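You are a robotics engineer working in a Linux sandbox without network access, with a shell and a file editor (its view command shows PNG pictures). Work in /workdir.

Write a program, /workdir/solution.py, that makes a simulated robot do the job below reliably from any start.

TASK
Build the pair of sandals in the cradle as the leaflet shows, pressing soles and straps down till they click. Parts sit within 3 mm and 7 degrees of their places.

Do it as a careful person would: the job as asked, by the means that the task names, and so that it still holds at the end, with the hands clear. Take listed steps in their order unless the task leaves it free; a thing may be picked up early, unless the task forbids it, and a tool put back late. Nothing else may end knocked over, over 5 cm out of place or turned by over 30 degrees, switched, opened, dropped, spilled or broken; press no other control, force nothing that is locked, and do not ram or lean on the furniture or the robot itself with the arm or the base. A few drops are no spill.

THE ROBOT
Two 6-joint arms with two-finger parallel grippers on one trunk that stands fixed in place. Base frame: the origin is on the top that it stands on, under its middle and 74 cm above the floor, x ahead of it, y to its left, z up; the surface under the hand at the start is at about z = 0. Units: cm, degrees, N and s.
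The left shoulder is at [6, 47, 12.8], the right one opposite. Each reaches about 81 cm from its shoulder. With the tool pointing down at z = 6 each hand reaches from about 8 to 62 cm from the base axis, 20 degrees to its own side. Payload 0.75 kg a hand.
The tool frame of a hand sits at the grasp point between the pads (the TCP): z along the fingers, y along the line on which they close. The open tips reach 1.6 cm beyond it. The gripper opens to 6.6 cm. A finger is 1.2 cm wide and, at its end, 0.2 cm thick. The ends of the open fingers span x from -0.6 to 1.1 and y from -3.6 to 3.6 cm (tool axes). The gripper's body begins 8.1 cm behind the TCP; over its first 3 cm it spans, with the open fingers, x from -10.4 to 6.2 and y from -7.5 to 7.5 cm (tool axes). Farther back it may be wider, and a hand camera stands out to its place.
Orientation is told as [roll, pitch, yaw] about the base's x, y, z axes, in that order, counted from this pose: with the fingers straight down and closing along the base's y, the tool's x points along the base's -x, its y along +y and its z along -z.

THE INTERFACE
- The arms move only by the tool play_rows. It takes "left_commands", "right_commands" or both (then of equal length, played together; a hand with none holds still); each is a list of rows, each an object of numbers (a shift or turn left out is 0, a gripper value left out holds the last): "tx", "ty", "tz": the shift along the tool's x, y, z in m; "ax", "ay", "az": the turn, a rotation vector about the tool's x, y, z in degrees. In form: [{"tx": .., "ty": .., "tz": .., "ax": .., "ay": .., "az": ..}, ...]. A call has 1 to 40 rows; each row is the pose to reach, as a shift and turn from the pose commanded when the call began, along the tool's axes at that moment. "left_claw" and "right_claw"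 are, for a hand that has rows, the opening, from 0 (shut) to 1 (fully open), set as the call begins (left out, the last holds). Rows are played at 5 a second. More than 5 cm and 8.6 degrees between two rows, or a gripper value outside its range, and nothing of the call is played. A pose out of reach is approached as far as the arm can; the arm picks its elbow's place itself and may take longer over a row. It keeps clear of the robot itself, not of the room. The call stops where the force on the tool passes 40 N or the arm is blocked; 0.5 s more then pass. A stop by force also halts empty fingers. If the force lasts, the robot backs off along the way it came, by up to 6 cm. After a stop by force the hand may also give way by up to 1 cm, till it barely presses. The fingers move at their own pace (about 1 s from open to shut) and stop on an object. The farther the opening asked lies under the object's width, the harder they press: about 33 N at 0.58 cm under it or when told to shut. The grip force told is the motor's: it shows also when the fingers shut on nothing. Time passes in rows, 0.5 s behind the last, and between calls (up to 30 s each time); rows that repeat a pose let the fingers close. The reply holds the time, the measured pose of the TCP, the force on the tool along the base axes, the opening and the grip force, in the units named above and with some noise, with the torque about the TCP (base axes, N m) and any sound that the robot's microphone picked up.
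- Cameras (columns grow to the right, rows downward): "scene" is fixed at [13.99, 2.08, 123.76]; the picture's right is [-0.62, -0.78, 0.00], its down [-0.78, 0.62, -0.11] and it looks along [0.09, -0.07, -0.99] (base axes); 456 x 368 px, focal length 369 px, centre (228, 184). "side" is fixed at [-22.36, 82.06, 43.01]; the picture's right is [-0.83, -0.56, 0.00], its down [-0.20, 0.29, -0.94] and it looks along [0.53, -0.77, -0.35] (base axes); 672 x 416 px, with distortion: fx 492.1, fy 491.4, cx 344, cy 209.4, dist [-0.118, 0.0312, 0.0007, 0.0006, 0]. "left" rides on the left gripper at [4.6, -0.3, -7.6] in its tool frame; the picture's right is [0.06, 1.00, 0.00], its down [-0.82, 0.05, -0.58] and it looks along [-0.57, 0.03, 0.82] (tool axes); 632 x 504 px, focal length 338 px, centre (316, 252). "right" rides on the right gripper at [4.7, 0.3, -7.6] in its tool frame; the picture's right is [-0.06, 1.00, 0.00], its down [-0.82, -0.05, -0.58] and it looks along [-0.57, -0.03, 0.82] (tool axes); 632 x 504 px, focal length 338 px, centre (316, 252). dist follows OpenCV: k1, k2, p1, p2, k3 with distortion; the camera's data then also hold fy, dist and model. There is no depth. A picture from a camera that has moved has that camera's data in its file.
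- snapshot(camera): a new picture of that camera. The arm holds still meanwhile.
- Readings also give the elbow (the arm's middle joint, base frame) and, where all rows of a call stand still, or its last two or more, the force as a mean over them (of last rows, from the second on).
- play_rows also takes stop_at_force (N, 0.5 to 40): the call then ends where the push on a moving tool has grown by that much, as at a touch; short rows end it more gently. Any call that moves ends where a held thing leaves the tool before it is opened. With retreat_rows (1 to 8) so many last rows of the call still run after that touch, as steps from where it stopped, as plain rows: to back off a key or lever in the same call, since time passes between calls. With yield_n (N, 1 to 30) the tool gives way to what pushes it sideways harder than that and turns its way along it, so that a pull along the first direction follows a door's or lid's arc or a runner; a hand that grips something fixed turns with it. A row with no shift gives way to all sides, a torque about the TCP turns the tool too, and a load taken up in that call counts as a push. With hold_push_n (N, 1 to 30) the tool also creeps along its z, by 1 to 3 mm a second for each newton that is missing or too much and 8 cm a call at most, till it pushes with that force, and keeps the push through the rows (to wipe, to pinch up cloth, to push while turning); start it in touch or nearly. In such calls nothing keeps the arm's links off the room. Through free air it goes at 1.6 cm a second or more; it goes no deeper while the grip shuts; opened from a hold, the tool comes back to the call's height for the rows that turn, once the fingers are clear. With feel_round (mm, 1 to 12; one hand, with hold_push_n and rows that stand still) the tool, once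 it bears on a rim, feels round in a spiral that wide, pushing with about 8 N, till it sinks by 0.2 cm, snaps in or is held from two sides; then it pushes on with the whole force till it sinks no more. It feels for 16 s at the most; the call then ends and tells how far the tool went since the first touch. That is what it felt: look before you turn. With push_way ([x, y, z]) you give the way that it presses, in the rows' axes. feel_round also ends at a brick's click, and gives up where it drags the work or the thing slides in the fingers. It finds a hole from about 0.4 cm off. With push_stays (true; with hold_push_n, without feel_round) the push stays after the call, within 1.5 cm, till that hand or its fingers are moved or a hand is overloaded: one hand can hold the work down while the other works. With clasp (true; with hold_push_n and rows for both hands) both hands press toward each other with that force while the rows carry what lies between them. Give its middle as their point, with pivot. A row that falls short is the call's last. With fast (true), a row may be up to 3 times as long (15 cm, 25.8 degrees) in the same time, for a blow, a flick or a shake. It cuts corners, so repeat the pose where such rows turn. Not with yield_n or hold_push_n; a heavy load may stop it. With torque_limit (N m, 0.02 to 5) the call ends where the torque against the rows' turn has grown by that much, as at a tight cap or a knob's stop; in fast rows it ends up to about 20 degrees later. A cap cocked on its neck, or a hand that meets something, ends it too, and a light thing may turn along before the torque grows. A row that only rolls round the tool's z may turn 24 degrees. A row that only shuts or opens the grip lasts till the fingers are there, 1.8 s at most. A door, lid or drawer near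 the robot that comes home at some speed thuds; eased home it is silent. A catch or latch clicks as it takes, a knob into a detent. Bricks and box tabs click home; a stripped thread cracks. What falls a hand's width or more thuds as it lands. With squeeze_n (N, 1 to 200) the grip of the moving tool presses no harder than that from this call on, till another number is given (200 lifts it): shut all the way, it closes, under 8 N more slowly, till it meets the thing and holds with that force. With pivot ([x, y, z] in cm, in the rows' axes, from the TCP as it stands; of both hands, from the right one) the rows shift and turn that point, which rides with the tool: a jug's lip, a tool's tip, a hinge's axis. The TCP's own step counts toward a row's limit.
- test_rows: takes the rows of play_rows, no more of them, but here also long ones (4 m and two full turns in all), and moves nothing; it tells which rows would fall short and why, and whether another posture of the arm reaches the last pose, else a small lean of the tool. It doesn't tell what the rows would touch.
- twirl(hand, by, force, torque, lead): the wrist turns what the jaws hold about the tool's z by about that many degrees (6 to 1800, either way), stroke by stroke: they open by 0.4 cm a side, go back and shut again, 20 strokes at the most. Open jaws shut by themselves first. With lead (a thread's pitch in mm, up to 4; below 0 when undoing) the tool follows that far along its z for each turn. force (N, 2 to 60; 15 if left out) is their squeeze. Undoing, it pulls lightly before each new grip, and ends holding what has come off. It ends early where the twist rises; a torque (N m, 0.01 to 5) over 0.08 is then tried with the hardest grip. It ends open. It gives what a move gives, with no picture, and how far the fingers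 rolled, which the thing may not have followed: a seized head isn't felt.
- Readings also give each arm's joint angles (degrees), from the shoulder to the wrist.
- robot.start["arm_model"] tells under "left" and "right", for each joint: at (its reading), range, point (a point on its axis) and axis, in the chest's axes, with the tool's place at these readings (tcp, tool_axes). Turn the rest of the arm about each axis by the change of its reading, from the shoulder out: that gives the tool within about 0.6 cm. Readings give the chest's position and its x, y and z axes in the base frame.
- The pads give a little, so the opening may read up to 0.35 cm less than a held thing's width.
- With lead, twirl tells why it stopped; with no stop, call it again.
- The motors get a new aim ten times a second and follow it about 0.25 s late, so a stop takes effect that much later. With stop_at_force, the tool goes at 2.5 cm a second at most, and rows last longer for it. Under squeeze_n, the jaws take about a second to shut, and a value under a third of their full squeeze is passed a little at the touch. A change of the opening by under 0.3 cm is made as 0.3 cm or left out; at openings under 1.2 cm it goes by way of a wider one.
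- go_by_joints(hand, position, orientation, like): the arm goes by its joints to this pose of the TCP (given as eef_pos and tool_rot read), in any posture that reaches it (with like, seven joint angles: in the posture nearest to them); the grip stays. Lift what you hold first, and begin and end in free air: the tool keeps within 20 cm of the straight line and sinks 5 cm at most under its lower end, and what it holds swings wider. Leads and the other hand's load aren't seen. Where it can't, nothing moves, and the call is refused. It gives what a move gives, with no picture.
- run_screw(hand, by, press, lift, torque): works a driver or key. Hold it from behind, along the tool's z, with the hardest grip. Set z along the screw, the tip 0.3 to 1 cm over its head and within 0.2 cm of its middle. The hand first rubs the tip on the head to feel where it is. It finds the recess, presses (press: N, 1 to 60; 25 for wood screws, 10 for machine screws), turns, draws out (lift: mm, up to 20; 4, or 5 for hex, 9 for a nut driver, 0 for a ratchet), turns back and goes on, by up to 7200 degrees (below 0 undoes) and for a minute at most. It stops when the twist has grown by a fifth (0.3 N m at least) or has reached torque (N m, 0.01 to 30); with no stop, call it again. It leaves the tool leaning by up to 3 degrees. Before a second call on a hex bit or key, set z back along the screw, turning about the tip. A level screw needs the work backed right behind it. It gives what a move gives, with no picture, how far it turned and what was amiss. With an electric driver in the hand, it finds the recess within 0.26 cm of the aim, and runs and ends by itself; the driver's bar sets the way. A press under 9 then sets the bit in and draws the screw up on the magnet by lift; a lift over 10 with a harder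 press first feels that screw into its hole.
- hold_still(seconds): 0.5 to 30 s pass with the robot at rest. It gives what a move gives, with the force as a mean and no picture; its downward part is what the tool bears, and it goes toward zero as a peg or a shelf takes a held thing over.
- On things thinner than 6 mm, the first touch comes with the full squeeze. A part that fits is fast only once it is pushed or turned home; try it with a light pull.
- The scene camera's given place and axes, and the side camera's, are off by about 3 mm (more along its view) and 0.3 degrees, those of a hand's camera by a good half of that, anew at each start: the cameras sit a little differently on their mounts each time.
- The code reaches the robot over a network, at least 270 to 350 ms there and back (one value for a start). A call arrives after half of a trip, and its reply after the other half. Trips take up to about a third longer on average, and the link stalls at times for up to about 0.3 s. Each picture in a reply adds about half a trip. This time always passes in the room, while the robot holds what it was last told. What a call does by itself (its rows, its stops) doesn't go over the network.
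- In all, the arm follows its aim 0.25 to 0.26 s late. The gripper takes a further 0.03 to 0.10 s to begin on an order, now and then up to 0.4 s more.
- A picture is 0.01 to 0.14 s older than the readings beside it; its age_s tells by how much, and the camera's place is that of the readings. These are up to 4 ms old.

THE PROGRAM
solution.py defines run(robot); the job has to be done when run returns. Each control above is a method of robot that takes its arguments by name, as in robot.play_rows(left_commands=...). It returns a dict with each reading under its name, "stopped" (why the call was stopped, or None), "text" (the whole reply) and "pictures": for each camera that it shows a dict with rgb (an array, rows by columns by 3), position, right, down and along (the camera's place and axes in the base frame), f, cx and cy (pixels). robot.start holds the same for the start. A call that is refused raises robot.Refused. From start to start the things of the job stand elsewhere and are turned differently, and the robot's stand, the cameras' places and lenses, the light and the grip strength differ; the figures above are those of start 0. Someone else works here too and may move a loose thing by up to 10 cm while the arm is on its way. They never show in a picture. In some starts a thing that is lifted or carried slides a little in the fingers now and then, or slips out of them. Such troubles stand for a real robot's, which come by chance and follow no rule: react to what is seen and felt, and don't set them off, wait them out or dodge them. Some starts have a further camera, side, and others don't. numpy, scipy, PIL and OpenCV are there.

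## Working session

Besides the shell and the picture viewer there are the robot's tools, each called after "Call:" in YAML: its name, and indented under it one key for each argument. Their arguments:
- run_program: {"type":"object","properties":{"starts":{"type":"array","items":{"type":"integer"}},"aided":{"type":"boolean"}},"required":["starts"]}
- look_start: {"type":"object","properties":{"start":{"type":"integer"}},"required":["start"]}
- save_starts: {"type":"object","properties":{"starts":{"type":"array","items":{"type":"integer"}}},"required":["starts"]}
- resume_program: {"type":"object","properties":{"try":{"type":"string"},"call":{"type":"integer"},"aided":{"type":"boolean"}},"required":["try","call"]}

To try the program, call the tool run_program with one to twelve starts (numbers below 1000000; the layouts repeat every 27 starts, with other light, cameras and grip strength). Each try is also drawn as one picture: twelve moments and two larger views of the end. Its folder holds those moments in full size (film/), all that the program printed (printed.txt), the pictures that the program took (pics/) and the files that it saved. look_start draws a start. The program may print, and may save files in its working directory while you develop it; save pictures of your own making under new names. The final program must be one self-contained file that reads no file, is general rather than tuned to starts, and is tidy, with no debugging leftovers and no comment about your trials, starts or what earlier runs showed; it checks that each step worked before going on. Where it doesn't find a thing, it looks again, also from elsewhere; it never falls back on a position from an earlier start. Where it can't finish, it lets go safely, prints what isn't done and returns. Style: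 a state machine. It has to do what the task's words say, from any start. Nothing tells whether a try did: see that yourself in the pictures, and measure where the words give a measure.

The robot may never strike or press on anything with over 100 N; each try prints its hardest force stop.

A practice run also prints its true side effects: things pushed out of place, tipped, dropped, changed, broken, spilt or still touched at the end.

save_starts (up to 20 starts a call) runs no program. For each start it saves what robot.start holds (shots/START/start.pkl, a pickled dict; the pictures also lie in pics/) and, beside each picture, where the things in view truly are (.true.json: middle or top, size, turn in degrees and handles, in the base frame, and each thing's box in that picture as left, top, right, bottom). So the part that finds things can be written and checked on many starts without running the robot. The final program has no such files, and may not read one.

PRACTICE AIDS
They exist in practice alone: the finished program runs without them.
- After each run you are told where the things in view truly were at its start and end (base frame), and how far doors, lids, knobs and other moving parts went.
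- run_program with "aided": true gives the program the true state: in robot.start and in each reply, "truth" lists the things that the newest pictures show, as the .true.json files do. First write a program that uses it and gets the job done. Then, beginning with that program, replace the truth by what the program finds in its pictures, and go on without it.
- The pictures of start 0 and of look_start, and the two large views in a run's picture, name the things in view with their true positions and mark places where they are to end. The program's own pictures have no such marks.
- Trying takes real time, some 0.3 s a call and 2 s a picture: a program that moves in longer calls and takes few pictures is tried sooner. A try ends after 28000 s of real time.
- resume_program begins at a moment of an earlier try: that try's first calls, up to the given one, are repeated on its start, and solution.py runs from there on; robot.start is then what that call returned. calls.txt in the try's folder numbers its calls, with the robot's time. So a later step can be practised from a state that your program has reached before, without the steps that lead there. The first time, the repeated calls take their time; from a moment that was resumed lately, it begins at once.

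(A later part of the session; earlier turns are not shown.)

```bash
cd /workdir && cat src/e_kinds.py src/h_plan.py
```

```text
from c_vision import *
# ------------------------------------------------------------------ the parts


@dataclass
class Pinch:
    """Where the pads can meet a part: the middle between them, with y along the line on which they close."""
    frame: np.ndarray
    width: float
    slants: range  # of the tool about that line, from the frame's -z
    cost: float = 0
    final: bool = False  # whether the part can be built in from this hold
    tips: float = None  # the height of the fingertips above the part's foot, where that is to be kept
    skews: tuple = (0,)  # of the tool against that line; the part turns by as much when the pads close
    backhand: float = 0  # what it costs more with the hand rolled half round


@dataclass
class Grasp:
    """A pose of the tool in a part's axes, with the opening that it comes with. The fields may be arrays of many."""
    pose: np.ndarray
    width: float
    opening: float
    cost: float
    final: bool
    skew: float

    def __getitem__(self, which):
        return Grasp(*(np.asarray(values)[which] for values in vars(self).values()))

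    @property
    def release(self):
        return np.minimum(self.opening, self.width + 1.2)

    @property
    def closed(self):
        """The grasp once the part has settled between the pads."""
        return replace(self, pose=self.pose @ shift(*PAD) @ spin(X, -self.skew) @ shift(*-PAD), skew=0 * self.skew)


def grasps_for(shape, pinches):
    hulls, rows = [ConvexHull(piece).equations for piece in FINGER], []
    for pinch in pinches:
        for slant, roll, skew in itertools.product(pinch.slants, (0, 180), pinch.skews):
            pose = pinch.frame @ spin(Y, -slant) @ DOWN @ spin(Z, roll) @ spin(X, skew) @ shift(*-PAD)
            if pinch.tips:
                pose = raised(pose, pinch.tips - put(pose, FINGERTIP)[:, Z].min())
            points = put(inv(pose), shape.cloud[::len(shape.cloud) // 700 + 1])
            points[:, Y] = np.abs(points[:, Y])
            inside = [((points - [0, pinch.width / 2 + 0.25 + abs(skew) / 50, 0]) @ hull[:, :3].T + hull[:, 3]).max(1) < 0 for hull in hulls]
            if not np.any(inside) and points[:, Z].min() > -5.2:
                cost = pinch.cost + abs(skew) / 10 + pinch.backhand * roll / 180
                rows += [(pose, pinch.width, min(pinch.width + room, 6.6), cost + more, pinch.final, skew)
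                         for room, more in ((1.8, 0), (0.8, 1.2))]
    return Grasp(*map(np.array, zip(*rows)))


@dataclass(eq=False)
class Kind:
    name: str
    shapes: dict  # by side: 1 is left, -1 right
    pinches: list  # on the left one
    rests: list  # the turns in which it can lie
    turns: np.ndarray  # the turns that leave it the same
    place: tuple  # where it belongs on the left sandal
    entry: float  # how far above its place it first touches
    stages: list  # the heights above its place at which to feel whether it has caught on an edge
    rub: float  # the radius to rub it round till it finds its way in
    squeeze: float
    presses: list  # the points on which to press it home
    soft: bool = False
    distinct: tuple = (1,) * 6  # how well its outline tells each of the six numbers of its pose

    @property
    def paint(self):
        return self.shapes[1].paint

    @property
    def handed(self):
        return self.shapes[1] is not self.shapes[-1]

    @property
    def clicks(self):
        return self.paint not in (WHITE, BLUE)

    @cache
    def grasps(self, side):
        mirror = np.diag([1, side if self.handed else 1, 1, 1])
        return grasps_for(self.shapes[side], [replace(pinch, frame=mirror @ pinch.frame @ mirror) for pinch in self.pinches])

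    def offset(self, side):
        """Where it belongs in the axes of its sandal."""
        return shift(*np.multiply(self.place, [1, side, 1]))


SAME = np.eye(4)[None]
ALL_ROUND = range(-180, 180, 15)
SOLE_TOP = OUTSOLE + MIDSOLE


def sole(name, make, waists, tips, place, entry, squeeze, top, soft=True):
    pinches = [Pinch(shift(x, y), width, slants, 0.8 * (k > 0) + cost + 10 * more, True, tips + more)
               for k, (x, y, width) in enumerate(waists) for more in (0, 0.2)
               for slants, cost in (([0], 0), ([-14, 14], 0.15), ([-28, 28], 0.6))]
    return Kind(name, {side: make(side) for side in (1, -1)}, pinches, [np.eye(4)], SAME, place, entry, [0], 0.3, squeeze,
                [(x, 0.1, top) for x in (0.7, 3.7, -2.4)], soft)


def cushion():
    pinches = [Pinch(np.eye(4), 2.33, [slant], slant / 50, True, 0.95) for slant in (0, 15, 30, 48)]
    pinches.append(Pinch(shift(z=CUSHION / 2) @ spin(X, 90), CUSHION, [0], 2))
    turns = spin(Z, np.arange(0, 360, 24))
    return Kind("heel cushion", dict.fromkeys((1, -1), make_cushion()), pinches, [np.eye(4), spin(Y, 90)],
                np.r_[turns, turns @ shift(z=CUSHION) @ DOWN], (*POCKET, SOLE_TOP - 0.9), 0.9, [0.55, 0.1], 0.4, 15,
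                [(0, 0, CUSHION)], distinct=(1, 1, 0.25, 0.2, 0.2, 1))


def strap(name, shape, pinches, rests, turns, presses):
    place = (*SLOTS[name][:2], SOLE_TOP - 0.96)
    return Kind(name, dict.fromkeys((1, -1), shape), pinches, rests, turns, place, 0.96 + FOOTBED,
                [1.25, 0.55, 0.05], 0.25, 20, presses)


def arched(name, paint, height):
    line, normals = arch(name, 9)
    width = 2 * line[:, 0].max() + 0.26
    pinches = [Pinch(shift(x, 0, height), width, slants, cost + more, True, backhand=1.1) for x, cost in ((-0.1, 0), (-0.36, 0.6))
               for slants, more in (([0, 12, 24, 42, 48, 54], 0), ([35, 61], 0.3), ([68], 1))]
    pinches += [Pinch(shift(x, 0, z), width, range(75, 151, 15), 0.5 - x) for x in (-0.1, -0.36) for z in (1.2, 2.2)]
    pinches += [Pinch(shift(-0.2, *point) @ spin(X, np.degrees(np.arctan2(normal[1], normal[0]))), 0.28, range(45, 136, 15), 1)
                for point, normal in zip(line[::2], normals[::2])]
    pinches.append(Pinch(shift(z=line[4, 1] - 0.2) @ spin(Z, 90), 1.55, range(-45, 46, 15), 1.5))
    return strap(name, make_arch(name, paint), pinches, [spin(Y, 90), np.eye(4)], spin(Z, [0, 180]),
                 [(0, 0, line[4, 1] + 0.14)])


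def heel_strap():
    pinches = [Pinch(shift(z=4.2), 4.31, [slant], abs(slant + 8) / 40, True) for slant in range(-32, 25, 8)]
    pinches += [Pinch(shift(z=z), 4.31, ALL_ROUND, 0.5) for z in (1.2, 4.4)]
    for y, z in grid([-2.024, 2.024], [1.5, 4.5]):
        pinches += [Pinch(shift(0, y, z), 0.27, ALL_ROUND, 1.5, skews=(0, -12, 12, -24, 24) if z > 4 else (0,)),
                    Pinch(shift(0, y, z) @ spin(Z, 90), 1.34, ALL_ROUND, 1.5)]
    pinches.append(Pinch(shift(LOOP[-1][X], 0, 4.5) @ spin(Z, 90), 0.26, ALL_ROUND, 1.5))
    rests = [spin(Y, -44.5), spin(X, 180), spin(X, 90), spin(X, -90), spin(Y, 90)]
    return strap("heel strap", make_heel_strap(), pinches, rests, SAME, [(0, y, 5.15) for y in (-2.024, 2.024)])


WAISTS = [(-2.37, 0.19, 4.98), (-4.1, 0.13, 5.0), (-0.9, 0.24, 5.16)]
NOTCHES = [(-2.37, 0.19, 4.88), (-0.68, 0.215, 3.61), (-3.95, 0.14, 3.55)]
# In the order of the leaflet.
KINDS = [sole("outsole", make_outsole, WAISTS, 0.18, (0, 0, 0), 0.5, 12, OUTSOLE),
         sole("cork midsole", make_midsole, WAISTS, 0.35, (0, 0, OUTSOLE), 0.75, 25, MIDSOLE, soft=False),
         cushion(),
         sole("footbed", make_footbed, NOTCHES, 0.15, (0, 0, SOLE_TOP), 0.7, 13, FOOTBED),
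         arched("toe strap", YELLOW, 2.65), arched("middle strap", ORANGE, 2.9), arched("ankle strap", RED, 3.35), heel_strap()]


@dataclass(eq=False)
class Thing:
    shape: Shape
    pose: np.ndarray
    kind: Kind = None
    side: int = 0
    fits: dict = None  # by side: the pose, and how many edge points show and fit
    weight: float = 0  # how much speaks for it
    moves: int = 0  # how often it was laid aside

    @property
    def cloud(self):
        return put(self.pose, self.shape.cloud)

    @property
    def middle(self):
        return put(self.pose, self.shape.middle)

    @property
    def grounded(self):
        """Its pose with the foot on the bench, where it was seen about there."""
        lowest = put(self.pose, self.shape.corners)[:, Z].min()
        return raised(self.pose, -lowest) if lowest < 0.4 else self.pose

    @property
    def settled(self):
        """Its pose, turned into the nearest attitude in which it can lie on a level top."""
        ups = (np.array(self.kind.rests)[:, None] @ self.kind.turns)[..., Z, :3].reshape(-1, 3) @ self.pose[:3, :3].T
        up = ups[ups[:, Z].argmax()]
        turn = unit(np.cross(up, [0, 0, 1])) * np.degrees(np.arccos(min(up[Z], 1)))
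        return replace(self, pose=nudged(self.pose, np.r_[0, 0, 0, turn], self.shape.middle)).grounded

    @property
    def fit(self):
        shown, fitting = self.fits[self.side][1]
        return fitting / (shown + 1)

    def offsets_from(self, pose):
        """How far its corners are from where they would lie in a pose, or in one that comes to the same."""
        offsets = put(self.pose, self.shape.corners) - put(pose @ self.kind.turns, self.shape.corners)
        return offsets[norm(offsets, axis=2).max(1).argmin()]

    def take_side(self, side):
        self.side, self.shape, self.pose = side, self.kind.shapes[side], self.fits[side][0]
from g_bench import *
# ------------------------------------------------------------------ planning

OUT_OF_REACH = 20


@dataclass
class Move:
    """One arm takes one part to a pose: into the sandal of a side, or aside to be built in there later."""
    cost: float
    arm: Hand
    part: Thing
    grasp: Grasp
    target: np.ndarray
    side: int
    builds: bool
    clear_of: tuple = ()  # the parts that it makes way for


def cheapest(moves):
    return min((move for move in moves if move and move.cost < np.inf), key=lambda move: move.cost, default=None)


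def letting_go(grasps):
    return replace(grasps.closed, opening=grasps.release)


class Descents:
    """The grasps with which a hand can move straight down to a part that lies in one attitude, and up from it.

    The pads are about level. Snagging is the cost of a grasp whose fingers may meet the part on that way.
    """

    def __init__(self, part, pose, grasps, snagging=np.inf):
        tools = pose @ part.kind.turns[:, None] @ grasps.pose
        lean = np.abs(tools[..., Z, Y])
        turn, k = np.nonzero((lean < 0.6) & (tools[..., Z, Z] < -0.3))
        points = put(tools[turn, k], fingers(FINGER_SKIN, grasps.opening[k]))
        snags = (points[..., Z] < height_map(put(pose, part.shape.cloud), empty=-9)[cells_of(points)]).any(-1)
        costs = 4 * lean[turn, k] + grasps.cost[k] + np.where(snags, snagging, 0)
        self.size, (self.turn, self.k, self.costs) = lean.shape, (values[costs < np.inf] for values in (turn, k, costs))
        self.tools, self.openings = part.kind.turns[self.turn] @ grasps.pose[self.k], grasps.opening[self.k]

    def efforts(self, obstacles, poses):
        """How hard it is to hold the part in these poses: by pose, by the part's turn and by grasp."""
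        efforts = np.full((len(poses), *self.size), np.inf)
        efforts[:, self.turn, self.k] = obstacles.effort(poses[:, None] @ self.tools, self.openings) + self.costs
        return efforts


class Planner:
    """Finds moves for one part that is meant for the sandal of a side, leaving some other parts out of account."""

    def __init__(self, bench, arms, part, side, without=()):
        self.bench, self.part, self.kind, self.side = bench, part, part.kind, side
        self.held = part not in bench.loose
        self.leeway, self.snagging = (0.25, 6) if self.held else (0, np.inf)
        self.obstacles = {arm: bench.obstacles(arm, part, *without) for arm in arms}
        self.grasps = self.kind.grasps(part.side)

    def takes(self):
        """For each arm, the grasps with which it can take the part where it lies, the best first."""
        pose, takes = self.part.grounded, {}
        descents = Descents(self.part, pose, self.grasps)
        for arm, obstacles in self.obstacles.items():
            efforts = descents.efforts(obstacles, pose[None])[0]
            for fumble in self.bench.fumbles:
                offsets = put(pose @ self.kind.turns[:, None] @ self.grasps.pose, FINGERTIP) - put(fumble, FINGERTIP)
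                efforts += 2 * (norm(offsets, axis=-1).max(-1) < 0.9)
            grasps = replace(self.grasps, pose=self.kind.turns[efforts.argmin(0)] @ self.grasps.pose, cost=efforts.min(0))
            if np.isfinite(grasps.cost).any():
                takes[arm] = grasps[grasps.cost.argsort()[:np.isfinite(grasps.cost).sum()]]
        return takes

    def seatings(self, arm, grasps):
        """By turn and grasp: how hard it is to build the part in."""
        goal = raised(self.bench.goal(self.kind, self.side), self.leeway)
        descents = Descents(self.part, goal, replace(letting_go(grasps), cost=np.where(grasps.final, 0, np.inf)), self.snagging)
        return 1.5 * descents.efforts(self.obstacles[arm], goal[None])[0] + grasps.cost

    def build_in(self, takes):
        moves = []
        for arm, grasps in takes.items():
            costs = self.seatings(arm, grasps)
            turn, k = np.unravel_index(costs.argmin(), costs.shape)
            target = self.bench.goal(self.kind, self.side) @ self.kind.turns[turn]
            moves.append(Move(costs.min(), arm, self.part, grasps[k], target, self.side, True))
        return cheapest(moves)

    def free_spots(self, taken):
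        """Places on the bench with room for the part, the handiest first, and their costs."""
        room = cv2.distanceTransform((~taken).astype(np.uint8), cv2.DIST_L2, 5) * CELL
        spots = level(grid(np.arange(4, 70, 3.0), np.arange(-66, 67, 3.0)), 0)
        spots = spots[self.bench.holds(spots, -8) & (room[cells_of(spots)] > 3)]
        costs = (0.03 * norm(spots - self.part.middle, axis=1) + 0.03 * norm(spots - self.bench.cradle.middle, axis=1)
                 - 0.2 * room[cells_of(spots)].clip(0, 8))
        return zip(spots[costs.argsort()], np.sort(costs) - costs.min(initial=np.inf))

    def lay_aside(self, takes, clear_of=()):
        """A move to a free place from which the part can best be built in. One that is held may be put down just as it hangs."""
        best, shape = None, self.part.shape
        taken = np.all([obstacles.maps[-1] > 0 for obstacles in self.obstacles.values()], 0)
        for thing in clear_of:
            taken |= widen(height_map(thing.cloud), 4, 0) > 0
        spots, cloud = list(self.free_spots(taken)), shape.cloud[::len(shape.cloud) // 200 + 1]
        finals = self.grasps[self.grasps.final & (self.grasps.cost < 1.2)]
        seatings = {arm: self.seatings(arm, finals).min(0) for arm in self.obstacles}
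        rests = dict(enumerate(resting(shape, *self.kind.rests[:2])))
        if self.held:
            hanging, = resting(shape, shift(*-self.part.pose[:3, 3]) @ self.part.pose)
            rests.update({4: hanging, 9: raised(hanging, 1)})
        for rank, rest in rests.items() if takes else ():
            agains = {arm: Descents(self.part, rest, replace(finals, cost=costs)[np.isfinite(costs)]) for arm, costs in seatings.items()}
            leaves = {arm: Descents(self.part, rest, letting_go(grasps[:60]), self.snagging) for arm, grasps in takes.items()}
            for tried, (spot, detour) in enumerate(spots[:30] + spots[30::4]):
                if best and (best.cost < 3 * rank + detour + 3 or tried > 30 and best.cost < 10):
                    break
                poses = shift(*spot) @ spin(Z, np.arange(0, 360, 20)) @ rest
                poses = poses[~taken[cells_of(put(poses, cloud))].any(-1)]
                onward = np.min([again.efforts(self.obstacles[arm], poses).min((1, 2), initial=OUT_OF_REACH)
                                 for arm, again in agains.items()], 0)
                poses, onward = poses[onward.argsort()[:8]], np.sort(onward)[:8]
                for arm, leave in leaves.items() if len(poses) else ():
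                    costs = leave.efforts(self.obstacles[arm], raised(poses, self.leeway)) + onward[:, None, None] + detour + 3 * rank
                    i, turn, k = np.unravel_index(costs.argmin(), costs.shape)
                    target = poses[i] @ self.kind.turns[turn]
                    best = cheapest([best, Move(costs.min(), arm, self.part, takes[arm][k], target, self.side, False, clear_of)])
        return best

    def best(self, takes):
        """Builds the part in, or first lays it aside where that is much easier."""
        direct = self.build_in(takes)
        if direct and direct.cost < 5.5:
            return direct
        aside = self.lay_aside(takes)
        return cheapest([direct, aside and replace(aside, cost=aside.cost + 1.5 + 3 * self.part.moves)])


def next_move(bench, arms, part, builds=True, waiting=()):
    """The next move toward building a part in, or only toward getting it out of the way of those that are waiting."""
    side, waiting = bench.side_for(part), (*waiting, part)
    goal = Thing(part.shape, bench.goal(part.kind, side))
    above = bench.over(part, 0.35) + (bench.over(goal, 50) if builds else [])
    if len(waiting) > 4:
        return None
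    for other in above:
        if other not in waiting:
            return next_move(bench, arms, other, False, waiting)

    def plan(*without):
        planner = Planner(bench, arms, part, side, without)
        return planner.best(planner.takes()) if builds else planner.lay_aside(planner.takes(), clear_of=waiting[:-1])

    move = plan()
    if move and (move.cost < OUT_OF_REACH or not builds):
        return move
    neighbours = [other for other in bench.loose if other not in waiting
                  and (other in bench.near(part.middle, 11) or builds and other in bench.near(goal.middle, 11))]
    eased = plan(*neighbours) if neighbours else None
    if eased and (not move or eased.cost < OUT_OF_REACH):
        gains = [(cheapest([plan(other)]) or replace(eased, cost=99)).cost + 0.1 * norm(other.middle - part.middle) for other in neighbours]
        for k in np.argsort(gains):
            if clearing := next_move(bench, arms, neighbours[k], False, waiting):
                return clearing
    return move


def plan_press(bench, arms, part, point, likely):
    """The arm and the tool's pose for pressing on a point of a part with the shut fingertips."""
    yaw, slant, heading = grid([-90, 90, -60, 60, -120, 120], [0, 12, 24], np.arange(0, 360, 45)).T
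    tools = point @ spin(Z, heading) @ spin(Y, slant) @ spin(Z, yaw - heading) @ DOWN @ shift(*-TIP)
    costs = [bench.obstacles(arm, part).effort(raised(tools, 0.6), 0) + slant / 12 + np.abs(np.abs(yaw) - 90) / 60 + (arm is not likely)
             for arm in arms]
    if np.isinf(costs).all():
        raise Trouble("no hand can press there")
    i, k = np.unravel_index(np.argmin(costs), np.shape(costs))
    return arms[i], tools[k]
```

```bash
cd /workdir && cat src/d_arm.py src/e_room.py src/f_sight.py
```

```text
from a_geometry import *
# ---------------------------------------------------------------------- arms

LOWEST = np.array([-165, -95, 24, -150, 14, -168])
HIGHEST = np.array([165, 66, 168, 150, 121, 168])
SAG = np.array([0, 0.095, 0.115, 0.25, 0, 0])
PLAY = np.array([0.25, 0.15, 0, 0.19, 0.13, 0.3])
PLAY_PER_LOAD = np.array([0, 0.045, 0.076, 0, 0, 0])
GIVE = np.array([0.25, 0.21, 0.24, 0.7, 0.7, 3]) / 100  # degrees per N cm


class Link:
    """The robot, with its last readings and what it has heard."""

    def __init__(self, robot):
        self.robot, self.readings, self.clicks = robot, robot.start, 0

    def call(self, control, **arguments):
        try:
            reply = getattr(self.robot, control)(**arguments)
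        except self.robot.Refused as refusal:
            raise Trouble(f"{control} was refused: {refusal}") from None
        if control != "snapshot":
            self.readings = reply
        self.clicks += any(word in str(reply.get("heard")) for word in ("snap", "click"))
        return reply


class Stopped(Trouble):
    """The robot ended a move early."""


class Arm:
    """One arm. A posture is six joint angles as the motors read them."""

    def __init__(self, link, hand):
        self.link, self.hand = link, hand
        self.side = 1 if hand == "left" else -1
        self.shoulder = np.array([6, 47 * self.side, 12.8])
        self.signs = np.array([-self.side, 1, 1, -self.side, 1, -self.side])
        self.errors = np.zeros(14)
        self.command, self.adrift = None, False  # after a stop, the command is known only roughly

    def reading(self, name):
        return self.link.readings[f"{self.hand}_{name}"]

    def links(self, posture):
        """The frames of the six joints and of the tool, along the last axis but two."""
        q = np.moveaxis(posture, -1, 0)
        steps = (shift(*self.shoulder) @ spin(Z, q[0]), spin(Y, q[1]), shift(6, 0, 30) @ spin(Y, q[2] - 90),
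                 shift(30) @ spin(X, q[3]), spin(Y, q[4]), spin(X, q[5]), shift(19.97) @ spin(Y, 90))
        return np.stack(list(itertools.accumulate(steps, np.matmul)), -3)

    def nominal(self, posture):
        return self.links(posture)[..., 6, :, :]

    @staticmethod
    def levers(frames, point):
        """The torque that each joint needs to push up at a point, per newton."""
        axes = np.stack([frames[..., j, :3, k] for j, k in enumerate((Z, Y, Y, X, Y, X))], -2)
        return np.cross(axes, point[..., None, :] - frames[..., :6, :3, 3])[..., Z]

    def load(self, posture):
        """Roughly the torque of the arm's weight on each joint."""
        frames = self.links(posture)
        weights = ((0.139, frames[..., 2, :3, 3]), (0.072, frames[..., 3, :3, 3]), (0.12, put(frames[..., 6, :, :], [-1, 0, -12])))
        return sum(mass * self.levers(frames, point) * (np.arange(6) < carriers) for (mass, point), carriers in zip(weights, (2, 3, 6)))

    def bend(self, posture, errors):
        return errors[:6] + np.r_[0, errors[6], errors[7] - 0.065, 0, 0, 0] * self.load(posture)

    def tool(self, posture, errors=None):
        """Where the tool truly is at this posture."""
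        errors = self.errors if errors is None else errors
        return self.nominal(posture + self.bend(posture, errors)) @ to_pose(errors[8:])

    def invert(self, pose):
        """The joint angles for a nominal pose; NaN where it is out of reach."""
        wrist = pose[..., :3, 3] - 19.97 * pose[..., :3, Z] - self.shoulder
        upper, reach = np.hypot(6, 30), norm(wrist, axis=-1)
        reach = np.where((reach > 5) & (reach < upper + 29.9), reach, np.nan)
        crook = np.degrees(np.arctan2(6, 30))
        base = np.degrees(np.arctan2(wrist[..., Y], wrist[..., X]))
        lift = np.degrees(np.arccos(wrist[..., Z] / reach) - np.arccos((36 + reach ** 2) / (2 * upper * reach))) - crook
        elbow = 180 + crook - np.degrees(np.arccos((1836 - reach ** 2) / (60 * upper)))
        rest = spin(Y, 90 - lift - elbow) @ spin(Z, -base) @ pose @ spin(Y, -90)
        wrist = np.degrees([np.arctan2(rest[..., 1, 0], -rest[..., 2, 0]), np.arccos(np.clip(rest[..., 0, 0], -1, 1)),
                            np.arctan2(rest[..., 0, 1], rest[..., 0, 2])])
        return np.stack([base, lift, elbow, *wrist], -1)

    def solve(self, pose):
        """The posture that truly puts the tool at this pose."""
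        posture = self.invert(pose @ inv(to_pose(self.errors[8:])))
        return posture - self.bend(posture, self.errors)

    def told_pose(self):
        roll, pitch, yaw = self.reading("tool_rot")
        return shift(*self.reading("eef_pos")) @ spin(Z, yaw) @ spin(Y, pitch) @ spin(X, roll) @ DOWN

    @property
    def posture(self):
        """The joint readings, sharpened by the finer reading of the tool's pose."""
        q = np.delete(self.reading("joint angles"), 2) * self.signs
        poses = self.nominal(q + np.r_[np.zeros((1, 6)), 0.1 * np.eye(6)])
        weight = np.array([3, 3, 3, 1, 1, 1])
        back = inv(poses[0])
        slopes = np.array([to_step(back @ pose) * weight / 0.1 for pose in poses[1:]])
        return q + np.linalg.solve(slopes @ slopes.T + np.eye(6), slopes @ (to_step(back @ self.told_pose()) * weight))

    @property
    def pose(self):
        return self.tool(self.posture)

    def lead(self, posture, way):
        """What to command so that soft, sticking joints that move this way arrive at the posture."""
        load = self.load(posture)
        return posture + SAG * load + way * (PLAY + PLAY_PER_LOAD * np.abs(load))

    def anchor(self):
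        """Makes the command known, and brings the joints within their ranges. The hand must be in free air."""
        posture = self.posture
        usual = self.invert(self.nominal(posture))
        self.command = self.lead(np.clip(np.where(np.isnan(usual), posture, usual), LOWEST + 1, HIGHEST - 1), 0)
        pose = self.nominal(self.command)
        angles = Rotation.from_matrix((pose @ DOWN)[:3, :3]).as_euler("xyz", degrees=True)
        self.link.call("go_by_joints", hand=self.hand, position=pose[:3, 3].tolist(), orientation=angles.tolist(),
                       like=np.insert(self.command * self.signs, 2, 0).tolist())
        self.adrift = False

    def play(self, commands, opening=None, **options):
        """Plays commanded postures as rows."""
        rows = [self.command]
        for command in commands:
            poses = self.nominal(np.linspace(rows[-1], command, 7))
            distance, angle = 6 * np.max([apart(*pair) for pair in zip(poses, poses[1:])], 0)
            count = int(max(distance / 4, angle / 6.5, np.abs(command - rows[-1]).max() / 7)) + 1
            rows += list(np.linspace(rows[-1], command, count + 1)[1:])
        if opening is not None:
            options[f"{self.hand}_claw"] = float(np.clip(opening / 6.6, 0, 1))
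        for first in range(1, len(rows), 18):
            batch = np.array(rows[first:first + 18])
            steps = [to_step(pose) / [100, 100, 100, 1, 1, 1] for pose in inv(self.nominal(self.command)) @ self.nominal(batch)]
            options[f"{self.hand}_commands"] = [dict(zip(("tx", "ty", "tz", "ax", "ay", "az"), step.tolist())) for step in steps]
            stopped = self.link.call("play_rows", **options)["stopped"]
            self.command = batch[-1]
            if stopped or np.abs(self.posture - self.command).max() > 12:
                self.command, self.adrift = self.posture, True
                raise Stopped(stopped or f"the {self.hand} arm didn't follow")

    def follow(self, postures, opening=None):
        if np.isnan(postures).any():
            raise Trouble("a pose is out of reach")
        last, commands = self.posture, []
        way = np.sign(self.command - self.lead(last, 0))
        for posture in postures:
            way = np.where(np.abs(posture - last) > 0.02, np.sign(posture - last), way)
            commands.append(self.lead(posture, way))
            last = posture
        self.play(commands, opening)

    def straight(self, start, goal, pace):
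        step = to_step(inv(start) @ goal)
        count = int(max(norm(step[:3]) / pace, norm(step[3:]) / 6)) + 1
        return self.solve(np.array([start @ to_pose(step * (k + 1) / count) for k in range(count)]))

    def line(self, goal, pace=1.5, opening=None):
        self.follow(self.straight(self.pose, goal, pace), opening)

    def sink(self, depth, pace=0.3):
        """Lowers the command straight down, leaving each joint's lead as it is."""
        pose, count = self.pose, int(abs(depth) / pace) + 1
        postures = self.solve(raised(pose, -np.linspace(0, depth, count + 1)))
        if np.isnan(postures).any():
            raise Trouble("a pose is out of reach")
        self.play(self.command + np.r_[postures[1:], postures[[-1, -1]]] - postures[0])

    def close_in(self, goal, point, tolerance):
        """Brings a point of the tool to where it is at goal, from above and with no joint turning back on the way."""
        end = self.solve(goal)
        step = self.solve(raised(goal, 0.5)) - end
        backward = np.array([put(self.tool(end + nudge), point)[X] for nudge in np.eye(6)]) < put(goal, point)[X]
        way = np.where(np.abs(step) > 0.06, np.sign(step), np.where(backward, 1, -1))
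        step = way * np.maximum(np.abs(step), 0.3)
        for attempt in range(4):
            self.follow([end + k * step for k in (4, 3, 2)])
            for k in (1, 0):
                move = -way * np.maximum(-way * (end + k * step - self.posture), 0)
                self.play(self.command + np.outer([0.5, 1] if k else [0.5, 1, 1, 1], move))
            miss = put(self.pose, point) - put(goal, point)
            if norm(miss[:2]) < tolerance + 0.025 * attempt:
                break
        return miss

    def rub(self, centre, radius, top, bottom):
        """Circles down from one height over a pose to another, spiralling out and in again."""
        along = np.linspace(0, 1, 18)
        radii, angles = radius * np.interp(along, [0, 0.25, 0.7, 0.95], [0.4, 1, 1, 0]), np.pi * (1 + 5.6 * along)
        heights = np.interp(along, [0, 0.85], [top, bottom])
        self.follow(self.solve(shift(radii * np.cos(angles), radii * np.sin(angles), heights) @ centre))

    def bear_down(self, point, force, rows):
        """Pushes straight down at a point of the tool with about so many newtons more, as each joint gives."""
        frames = self.links(self.posture)
        change = -force * GIVE * self.levers(frames, put(frames[6], point))
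        self.play(self.command + np.outer(np.arange(1, rows + 1) / rows, change))

    def relax(self):
        """Stops pushing, without drawing up."""
        posture, pose = self.posture, self.pose
        if not self.adrift:
            way = np.nan_to_num(np.sign(self.solve(raised(pose, -0.1)) - posture))
            self.play([self.lead(posture, 0.5 * way)] * 2)

    def grip(self, opening, force=200):
        self.play([self.command] * 7, opening, squeeze_n=force)
        return self.reading("opening")
from e_kinds import *
from d_arm import *
# ----------------------------------------------------------------- obstacles

CELL = 0.25
MAP_X, MAP_Y = np.arange(-45, 95, CELL), np.arange(-90, 90, CELL)
MARGINS = ((0, -0.3), (0.25, 0.1), (0.9, 0.7), (1.8, 1.6))  # sideways and upward
BRUSHING = 7
PARK = np.array([0, -35, 110, 0, 105, 0.0])
POISE, HOVER = 1.7, 3.9
NOTHING = np.zeros((0, 3))
UPPER_ARM, FOREARM = grid([-3.5], [-4, 4], [22, 33.5]), grid([-4, 5, 14, 23, 32], [-4, 4], [-3.5, 3.5])
# Changes of shoulder and elbow that lift the hand or draw it in, for the way round an obstacle.
DETOURS = np.array([(0, lift, bend, 0, 0, 0) for lift, bend in
                    ((0, 0), (-4, 0), (-8, 2), (-12, 14), (-15, 2), (4, -14), (-26, 30), (-26, 10), (12, -30), (-42, 44), (-42, 15))])
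# Where none of those will do: the same, scattered over all the joints.
SWERVES = np.random.default_rng(0).normal(DETOURS, [30, 6, 10, 12, 10, 25], (9, *DETOURS.shape)).reshape(-1, 6)


def room_heights(cradle, leaflet):
    """The heights of the walls, the leaflet, the next table and the robot's stand, cell by cell."""
    cells = level(grid(MAP_X, MAP_Y), 0)
    x, y = cells[:, X], cells[:, Y]
    on_bench, on_leaflet = put(inv(cradle.pose), cells), put(inv(leaflet.pose), cells)
    to_arm = np.hypot(x - 6, np.abs(y) - 47)
    heights = np.max([100 * ((on_bench[:, X] > BENCH_TO[X]) | (on_bench[:, Y] < BENCH_FROM[Y])),
                      3 * (on_bench[:, Y] > BENCH_TO[Y] + 2), 30 * (on_bench[:, Y] > BENCH_TO[Y] + 12),
                      np.interp(on_leaflet[:, X], *EASEL.T) * (np.abs(on_leaflet[:, Y]) < 21),
                      16 * (np.hypot(x, y) < 5.5), 100 * ((x < 3.5) & (np.abs(y) < 3.5)),
                      5 * (to_arm < 11), 17 * (to_arm < 8), 12 * ((x < 6) & (np.abs(np.abs(y) - 47) < 8))], 0)
    return heights.reshape(len(MAP_X), len(MAP_Y)).astype("f4")


def strain(postures):
    """0 in the middle of the joints' ranges, about 1 near their ends."""
    beyond = np.maximum([-120, -60, 45, -70, 40, -150] - postures, postures - [120, 45, 145, 70, 108, 150])
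    return ((beyond.clip(0) / [30, 20, 22, 40, 13, 18]) ** 2).sum(-1)


def stand_off(tool, distance=5):
    return raised(tool, POISE) @ shift(z=-distance)


def cells_of(points):
    rows = np.rint((points[..., X] - MAP_X[0]) / CELL).astype(int).clip(0, len(MAP_X) - 1)
    return rows, np.rint((points[..., Y] - MAP_Y[0]) / CELL).astype(int).clip(0, len(MAP_Y) - 1)


def height_map(points, empty=0, extreme=np.fmax):
    heights = np.full((len(MAP_X), len(MAP_Y)), empty, "f4")
    extreme.at(heights, cells_of(points), points[:, Z].astype("f4"))
    return heights


def widen(heights, sideways, upward):
    size = 2 * round(sideways / CELL) + 1
    wide = cv2.dilate(heights, cv2.getStructuringElement(cv2.MORPH_ELLIPSE if size < 20 else cv2.MORPH_RECT, (size, size)))
    return wide + upward * (wide > 0)


class Obstacles:
    """What one arm has to keep clear of while the other is parked."""

    def __init__(self, arm, room, things, floor=0.0, doubt=0.0):
        heights = np.maximum(room, height_map(np.concatenate([NOTHING, *(thing.cloud for thing in things)]), empty=floor))
        heights[np.ix_(MAP_X < 35, np.abs(MAP_Y + 47 * arm.side) < 10)] = 100
        self.arm, self.maps = arm, [widen(widen(heights, doubt, doubt), *margin) for margin in MARGINS]

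    def touches(self, points):
        cells = cells_of(points)
        return [(points[..., Z] < heights[cells]).any(-1) for heights in self.maps]

    def crowding(self, postures, opening, cargo=NOTHING):
        """For each posture: 0 where the arm has room, more where it is tight, infinite where it would hit or can't go."""
        cost = np.full(len(postures), np.inf)
        k = np.flatnonzero(((postures > LOWEST) & (postures < HIGHEST)).all(-1))
        links, tools = self.arm.links(postures[k]), self.arm.tool(postures[k])
        tips = put(tools, fingers(FINGER_SKIN, np.broadcast_to(opening, len(postures))[k]))
        tips = np.concatenate([tips, put(tools, cargo)], 1)
        bulk = np.concatenate([put(tools, BODY_SKIN), put(links[:, 1], UPPER_ARM), put(links[:, 2], FOREARM)], 1)
        (hit, brushed, near, close), (_, _, bumped, grazed) = self.touches(tips), self.touches(bulk)
        hit |= bumped | (bulk[..., Z] < 1).any(-1)
        for link, axis, radius in ((1, Z, 6), (2, X, 3.5)):
            local = put(inv(links[:, link]) @ tools, BODY_SKIN[BODY_SKIN[:, Z] > -14])
            local[..., axis] -= local[..., axis].clip(0, 30)
            hit |= ((local ** 2).sum(-1) < radius ** 2).any(-1)
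        cost[k] = np.where(hit, np.inf, BRUSHING * brushed + near + 0.3 * close + grazed)
        return cost

    def effort(self, tools, opening):
        """How hard it is to come down to these tool poses, if need be without a look from farther back."""
        shape, tools = tools.shape[:-2], tools.reshape(-1, 4, 4)
        postures = self.arm.solve(np.array([tools, raised(tools, HOVER), stand_off(tools)]))
        cost = np.where(((postures > LOWEST) & (postures < HIGHEST))[:2].all((0, 2)), strain(postures[:2]).max(0), np.inf)
        opening = np.broadcast_to(opening, shape).ravel()
        for posture, most in ((postures[0], np.inf), (postures[2], 0.7)):
            k = np.flatnonzero(np.isfinite(cost))
            cost[k] += np.minimum(self.crowding(posture[k], opening[k]), most)
        return cost.reshape(shape)

    def vantage(self, tool, opening):
        """The posture for a look at what lies between the fingers in this pose."""
        postures = self.arm.solve(np.array([stand_off(tool), stand_off(tool, 2.5), raised(tool, HOVER)]))
        return postures[np.argmin(self.crowding(postures, opening) + strain(np.nan_to_num(postures)) / 2 + [0, 1, 2])]

    def toll(self, stops, opening, cargo):
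        """How tight the way through these postures is. Its very ends may be too tight."""
        path = np.concatenate([np.linspace(a, b, int(np.abs((b - a) * [1, 1, 0.8, 0.4, 0.4, 0.25]).max() / 1.2) + 2)[1:]
                               for a, b in zip(stops, stops[1:])])
        costs = self.crowding(path, opening, cargo)
        at_start, at_goal = ((np.cumsum(some < BRUSHING) == 0) & (np.arange(len(path)) < 4) for some in (costs, costs[::-1]))
        return np.where(at_start | at_goal[::-1], 3, np.where(costs < BRUSHING, costs, np.inf)).sum()

    def route(self, start, goal, opening, cargo=NOTHING):
        """Postures that lead from start to goal, as low and as directly as there is room for."""
        best, chosen = np.inf, None
        for changes in (DETOURS, np.r_[DETOURS, SWERVES]):
            firsts, lasts = ([stop for stop in np.clip(end + changes, LOWEST + 1, HIGHEST - 1)
                              if changes is DETOURS or self.toll([end, stop], opening, cargo) < np.inf] for end in (start, goal))
            pairs = sorted(np.ndindex(len(firsts), len(lasts)), key=lambda pair: sum(pair) + max(pair))
            for rank, (i, j) in enumerate(pairs[:600]):
                if best <= 0.05 * rank:
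                    break
                cost = self.toll([start, firsts[i], lasts[j], goal], opening, cargo) + 0.05 * rank
                if cost < best:
                    best, chosen = cost, np.array([firsts[i], lasts[j], goal])
            if best < 40:
                break
        if chosen is None:
            raise Trouble(f"the {self.arm.hand} arm finds no free way")
        return chosen
from e_room import *
# ------------------------------------------------------------------ the bench


def find_fixtures(view):
    """The cradle, the two racks and the leaflet in the overview."""
    view.find_paints(bench_tint([view]))
    yaws = spin(Z, np.arange(-30, 31, 1.5))

    def find(shape, paints, against, spot, reach, least):
        scores = (np.isin(view.paints, paints) - np.where(view.paints == BENCH, 1, against * ~np.isin(view.paints, paints)))
        _, fit, pose = view.search(scores.astype("f4"), shape, yaws, np.array(spot, float), reach, 0.4)[0]
        if fit < least:
            raise Trouble("the cradle, a rack or the leaflet doesn't show")
        return Thing(shape, pose)

    cradle = find(CRADLE, [GREY, WHITE], 0, [32, 0, 0], 22, 0.5)
    racks = [find(RACKS[side], [CORK], 0, put(cradle.pose, [15, 28 * side, 0]), 10, 0.2) for side in (1, -1)]
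    leaflet = find(LEAFLET, [WHITE], 0.3, put(cradle.pose, [28, 0, 0]), 18, 0.3)
    return [cradle, *racks, find(LEAFLET, [WHITE], 0.3, leaflet.pose[:3, 3], 3, 0.3)]


def aimed(lens, target, distance, heading, slant, roll):
    """Tool poses whose camera looks at the target; slant counts from straight down."""
    camera = shift(*target) @ spin(Z, heading) @ spin(Y, -slant) @ spin(Z, roll + 90) @ DOWN @ shift(z=-distance)
    return camera @ inv(lens)


def spread(postures, count):
    """So many of the postures, as unlike one another as can be."""
    scaled = postures / [10, 20, 30, 30, 25, 50]
    chosen = [norm(scaled - np.median(scaled, 0), axis=1).argmin()]
    while len(chosen) < count:
        chosen.append(norm(scaled[:, None] - scaled[chosen], axis=2).min(1).argmax())
    return postures[chosen]


def tour(start, postures):
    left = list(postures)
    while left:
        start = left.pop(np.argmin([np.abs((posture - start) * [2, 1, 1, 0.6, 0.6, 0.5]).max() for posture in left]))
        yield start


class Hand(Arm):
    """An arm with its camera."""

    def __init__(self, link, hand):
        super().__init__(link, hand)
        self.told = self.lens = self.tint = self.sample = None

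    def mount(self, picture):
        """Finds out how the camera sits, from a picture of the open fingers. Tells how well they fit."""
        self.sample = View(picture)
        self.told = inv(self.nominal(self.posture)) @ self.sample.camera
        self.lens, fit = fit_lens(self.sample, self.told, self.reading("opening"))
        self.mask(self.sample)
        return fit

    def mask(self, view):
        for piece in FINGER:
            for finger in np.split(put(inv(self.lens), fingers(piece, self.reading("opening"))), 2):
                if finger[:, Z].min() > 0.5:
                    view.block(finger)

    def look(self):
        view = View(self.link.call("snapshot", camera=self.hand)["pictures"][self.hand])
        view.arm, view.posture = self, self.invert(view.camera @ inv(self.told))
        if np.isnan(view.posture).any():
            view.posture = self.posture
        view.camera = self.tool(view.posture) @ self.lens
        self.mask(view)
        return view

    def close_views(self, thing, count, obstacles):
        """Postures, as unlike as can be, from which the camera looks at a thing."""
        ways = grid([22, 32], np.arange(-180, 180, 30), [0, 18, 36], np.arange(-90, 91, 45))
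        postures = self.solve(aimed(self.lens, thing.pose[:3, 3], *ways.T))
        postures = postures[(postures[:, 4] > 35) & (np.abs(postures[:, [3, 5]]) < [80, 140]).all(1)]
        postures = postures[obstacles.crowding(postures, 6.6) == 0]
        return spread(postures, count) if len(postures) else []

    def wide_views(self, spots, obstacles, leaflet, height):
        """Postures from which the camera sees each spot twice, as far as it can."""
        out, heading, slant, roll = grid(np.arange(14, 55, 8), np.arange(-110, 111, 12), [0, 20], [-40, 0, 40]).T
        postures = self.solve(shift(*self.shoulder[:2], height) @ spin(Z, heading) @ shift(out) @ spin(Y, slant) @ spin(Z, roll) @ DOWN)
        postures = postures[obstacles.crowding(postures, 6.6) == 0]
        cameras, back = self.tool(postures) @ self.lens, inv(leaflet.pose)
        ahead = put(inv(cameras), spots)
        pixels = self.sample.pixels(ahead)
        seen = self.sample.shows(pixels) & (np.abs(pixels - self.sample.centre) < [270, 215]).all(-1) & (norm(ahead, axis=-1) < 48)
        for camera, shown in zip(cameras, seen):
            shown[shown] = ~LEAFLET.hides(put(back, camera[:3, 3]), put(back, spots[shown]))
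        chosen, times = [], np.zeros(len(spots), int)
        while True:
            gains = seen @ np.array([1, 0.4, 0])[times.clip(0, 2)]
            for k in chosen:
                gains[norm(cameras[:, :3, 3] - cameras[k, :3, 3], axis=1) < 7] = 0
            if gains.max(initial=0) < 3:
                return postures[chosen]
            chosen.append(gains.argmax())
            times += seen[chosen[-1]]


def landmarks(view, scene):
    """Which shape of the scene shows most, some points of it, their pixels and how far these can be trusted."""
    turn = inv(view.swivel(scene))

    def moved(step):
        return [[(shape, inv(to_pose(step)) @ turn @ pose) for shape, pose in scene]]

    step, counts = align([view], moved, [2, 2, 2, 4, 4, 4], (14, 10, 7, 4, 2))
    outlines = [view.outline(shape, pose, []) for shape, pose in moved(step)[0]]
    k = np.argmax([len(outline[0]) for outline in outlines])
    return k, outlines[k][0][::20], outlines[k][1][::20], 0.1 * (counts[0, 1] / (counts[0, 0] + 1)) ** 4


def calibrate(arms, close, wide, fixtures):
    """Fits the errors of the arms and the places of the fixtures to close and wide views. Tells if that worked."""
    starts = [thing.pose for thing in fixtures]
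    slack = np.r_[np.tile([2] * 6 + [0.04, 0.07] + [0.15] * 3 + [0.3] * 3, 2), np.tile([1, 1, 1.5], len(fixtures))]

    def scenes(numbers, views=close):
        poses = [start @ flat(*step) for start, step in zip(starts, numbers[28:].reshape(-1, 3))]
        errors = dict(zip(arms, numbers[:28].reshape(2, 14)))
        backs = [inv(view.arm.tool(view.posture, errors[view.arm]) @ view.arm.lens) for view in views]
        return [[(thing.shape, back @ pose) for thing, pose in zip(fixtures, poses)] for back in backs]

    def misses(numbers):
        errors = [view.pixels(put(scene[k][1], points)) - pixels
                  for view, scene, (k, points, pixels, _) in zip(close, scenes(numbers), marks)]
        return np.concatenate(errors).ravel(), np.repeat([mark[3] for mark in marks], [error.size for error in errors])

    guess = np.zeros(len(slack))
    for _ in range(3):
        marks = [landmarks(view, scene) for view, scene in zip(close, scenes(guess))]
        for scale in (60, 20, 6):
            guess = settle(misses, guess, slack, scale, 2)
        guess, counts = align(close, scenes, slack, (6, 3), guess)
        if np.percentile(counts[:, 1] / (counts[:, 0] + 1), 15) > 0.6:
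            break
    else:
        return False
    guess, _ = align(close + wide, lambda numbers: scenes(numbers, close + wide), slack, (5, 2), guess)
    for arm, errors in zip(arms, guess[:28].reshape(2, 14)):
        arm.errors = errors
    for thing, step in zip(fixtures, guess[28:].reshape(-1, 3)):
        thing.pose = thing.pose @ flat(*step)
    for view in close + wide:
        view.camera = view.arm.tool(view.posture) @ view.arm.lens
    return True
```

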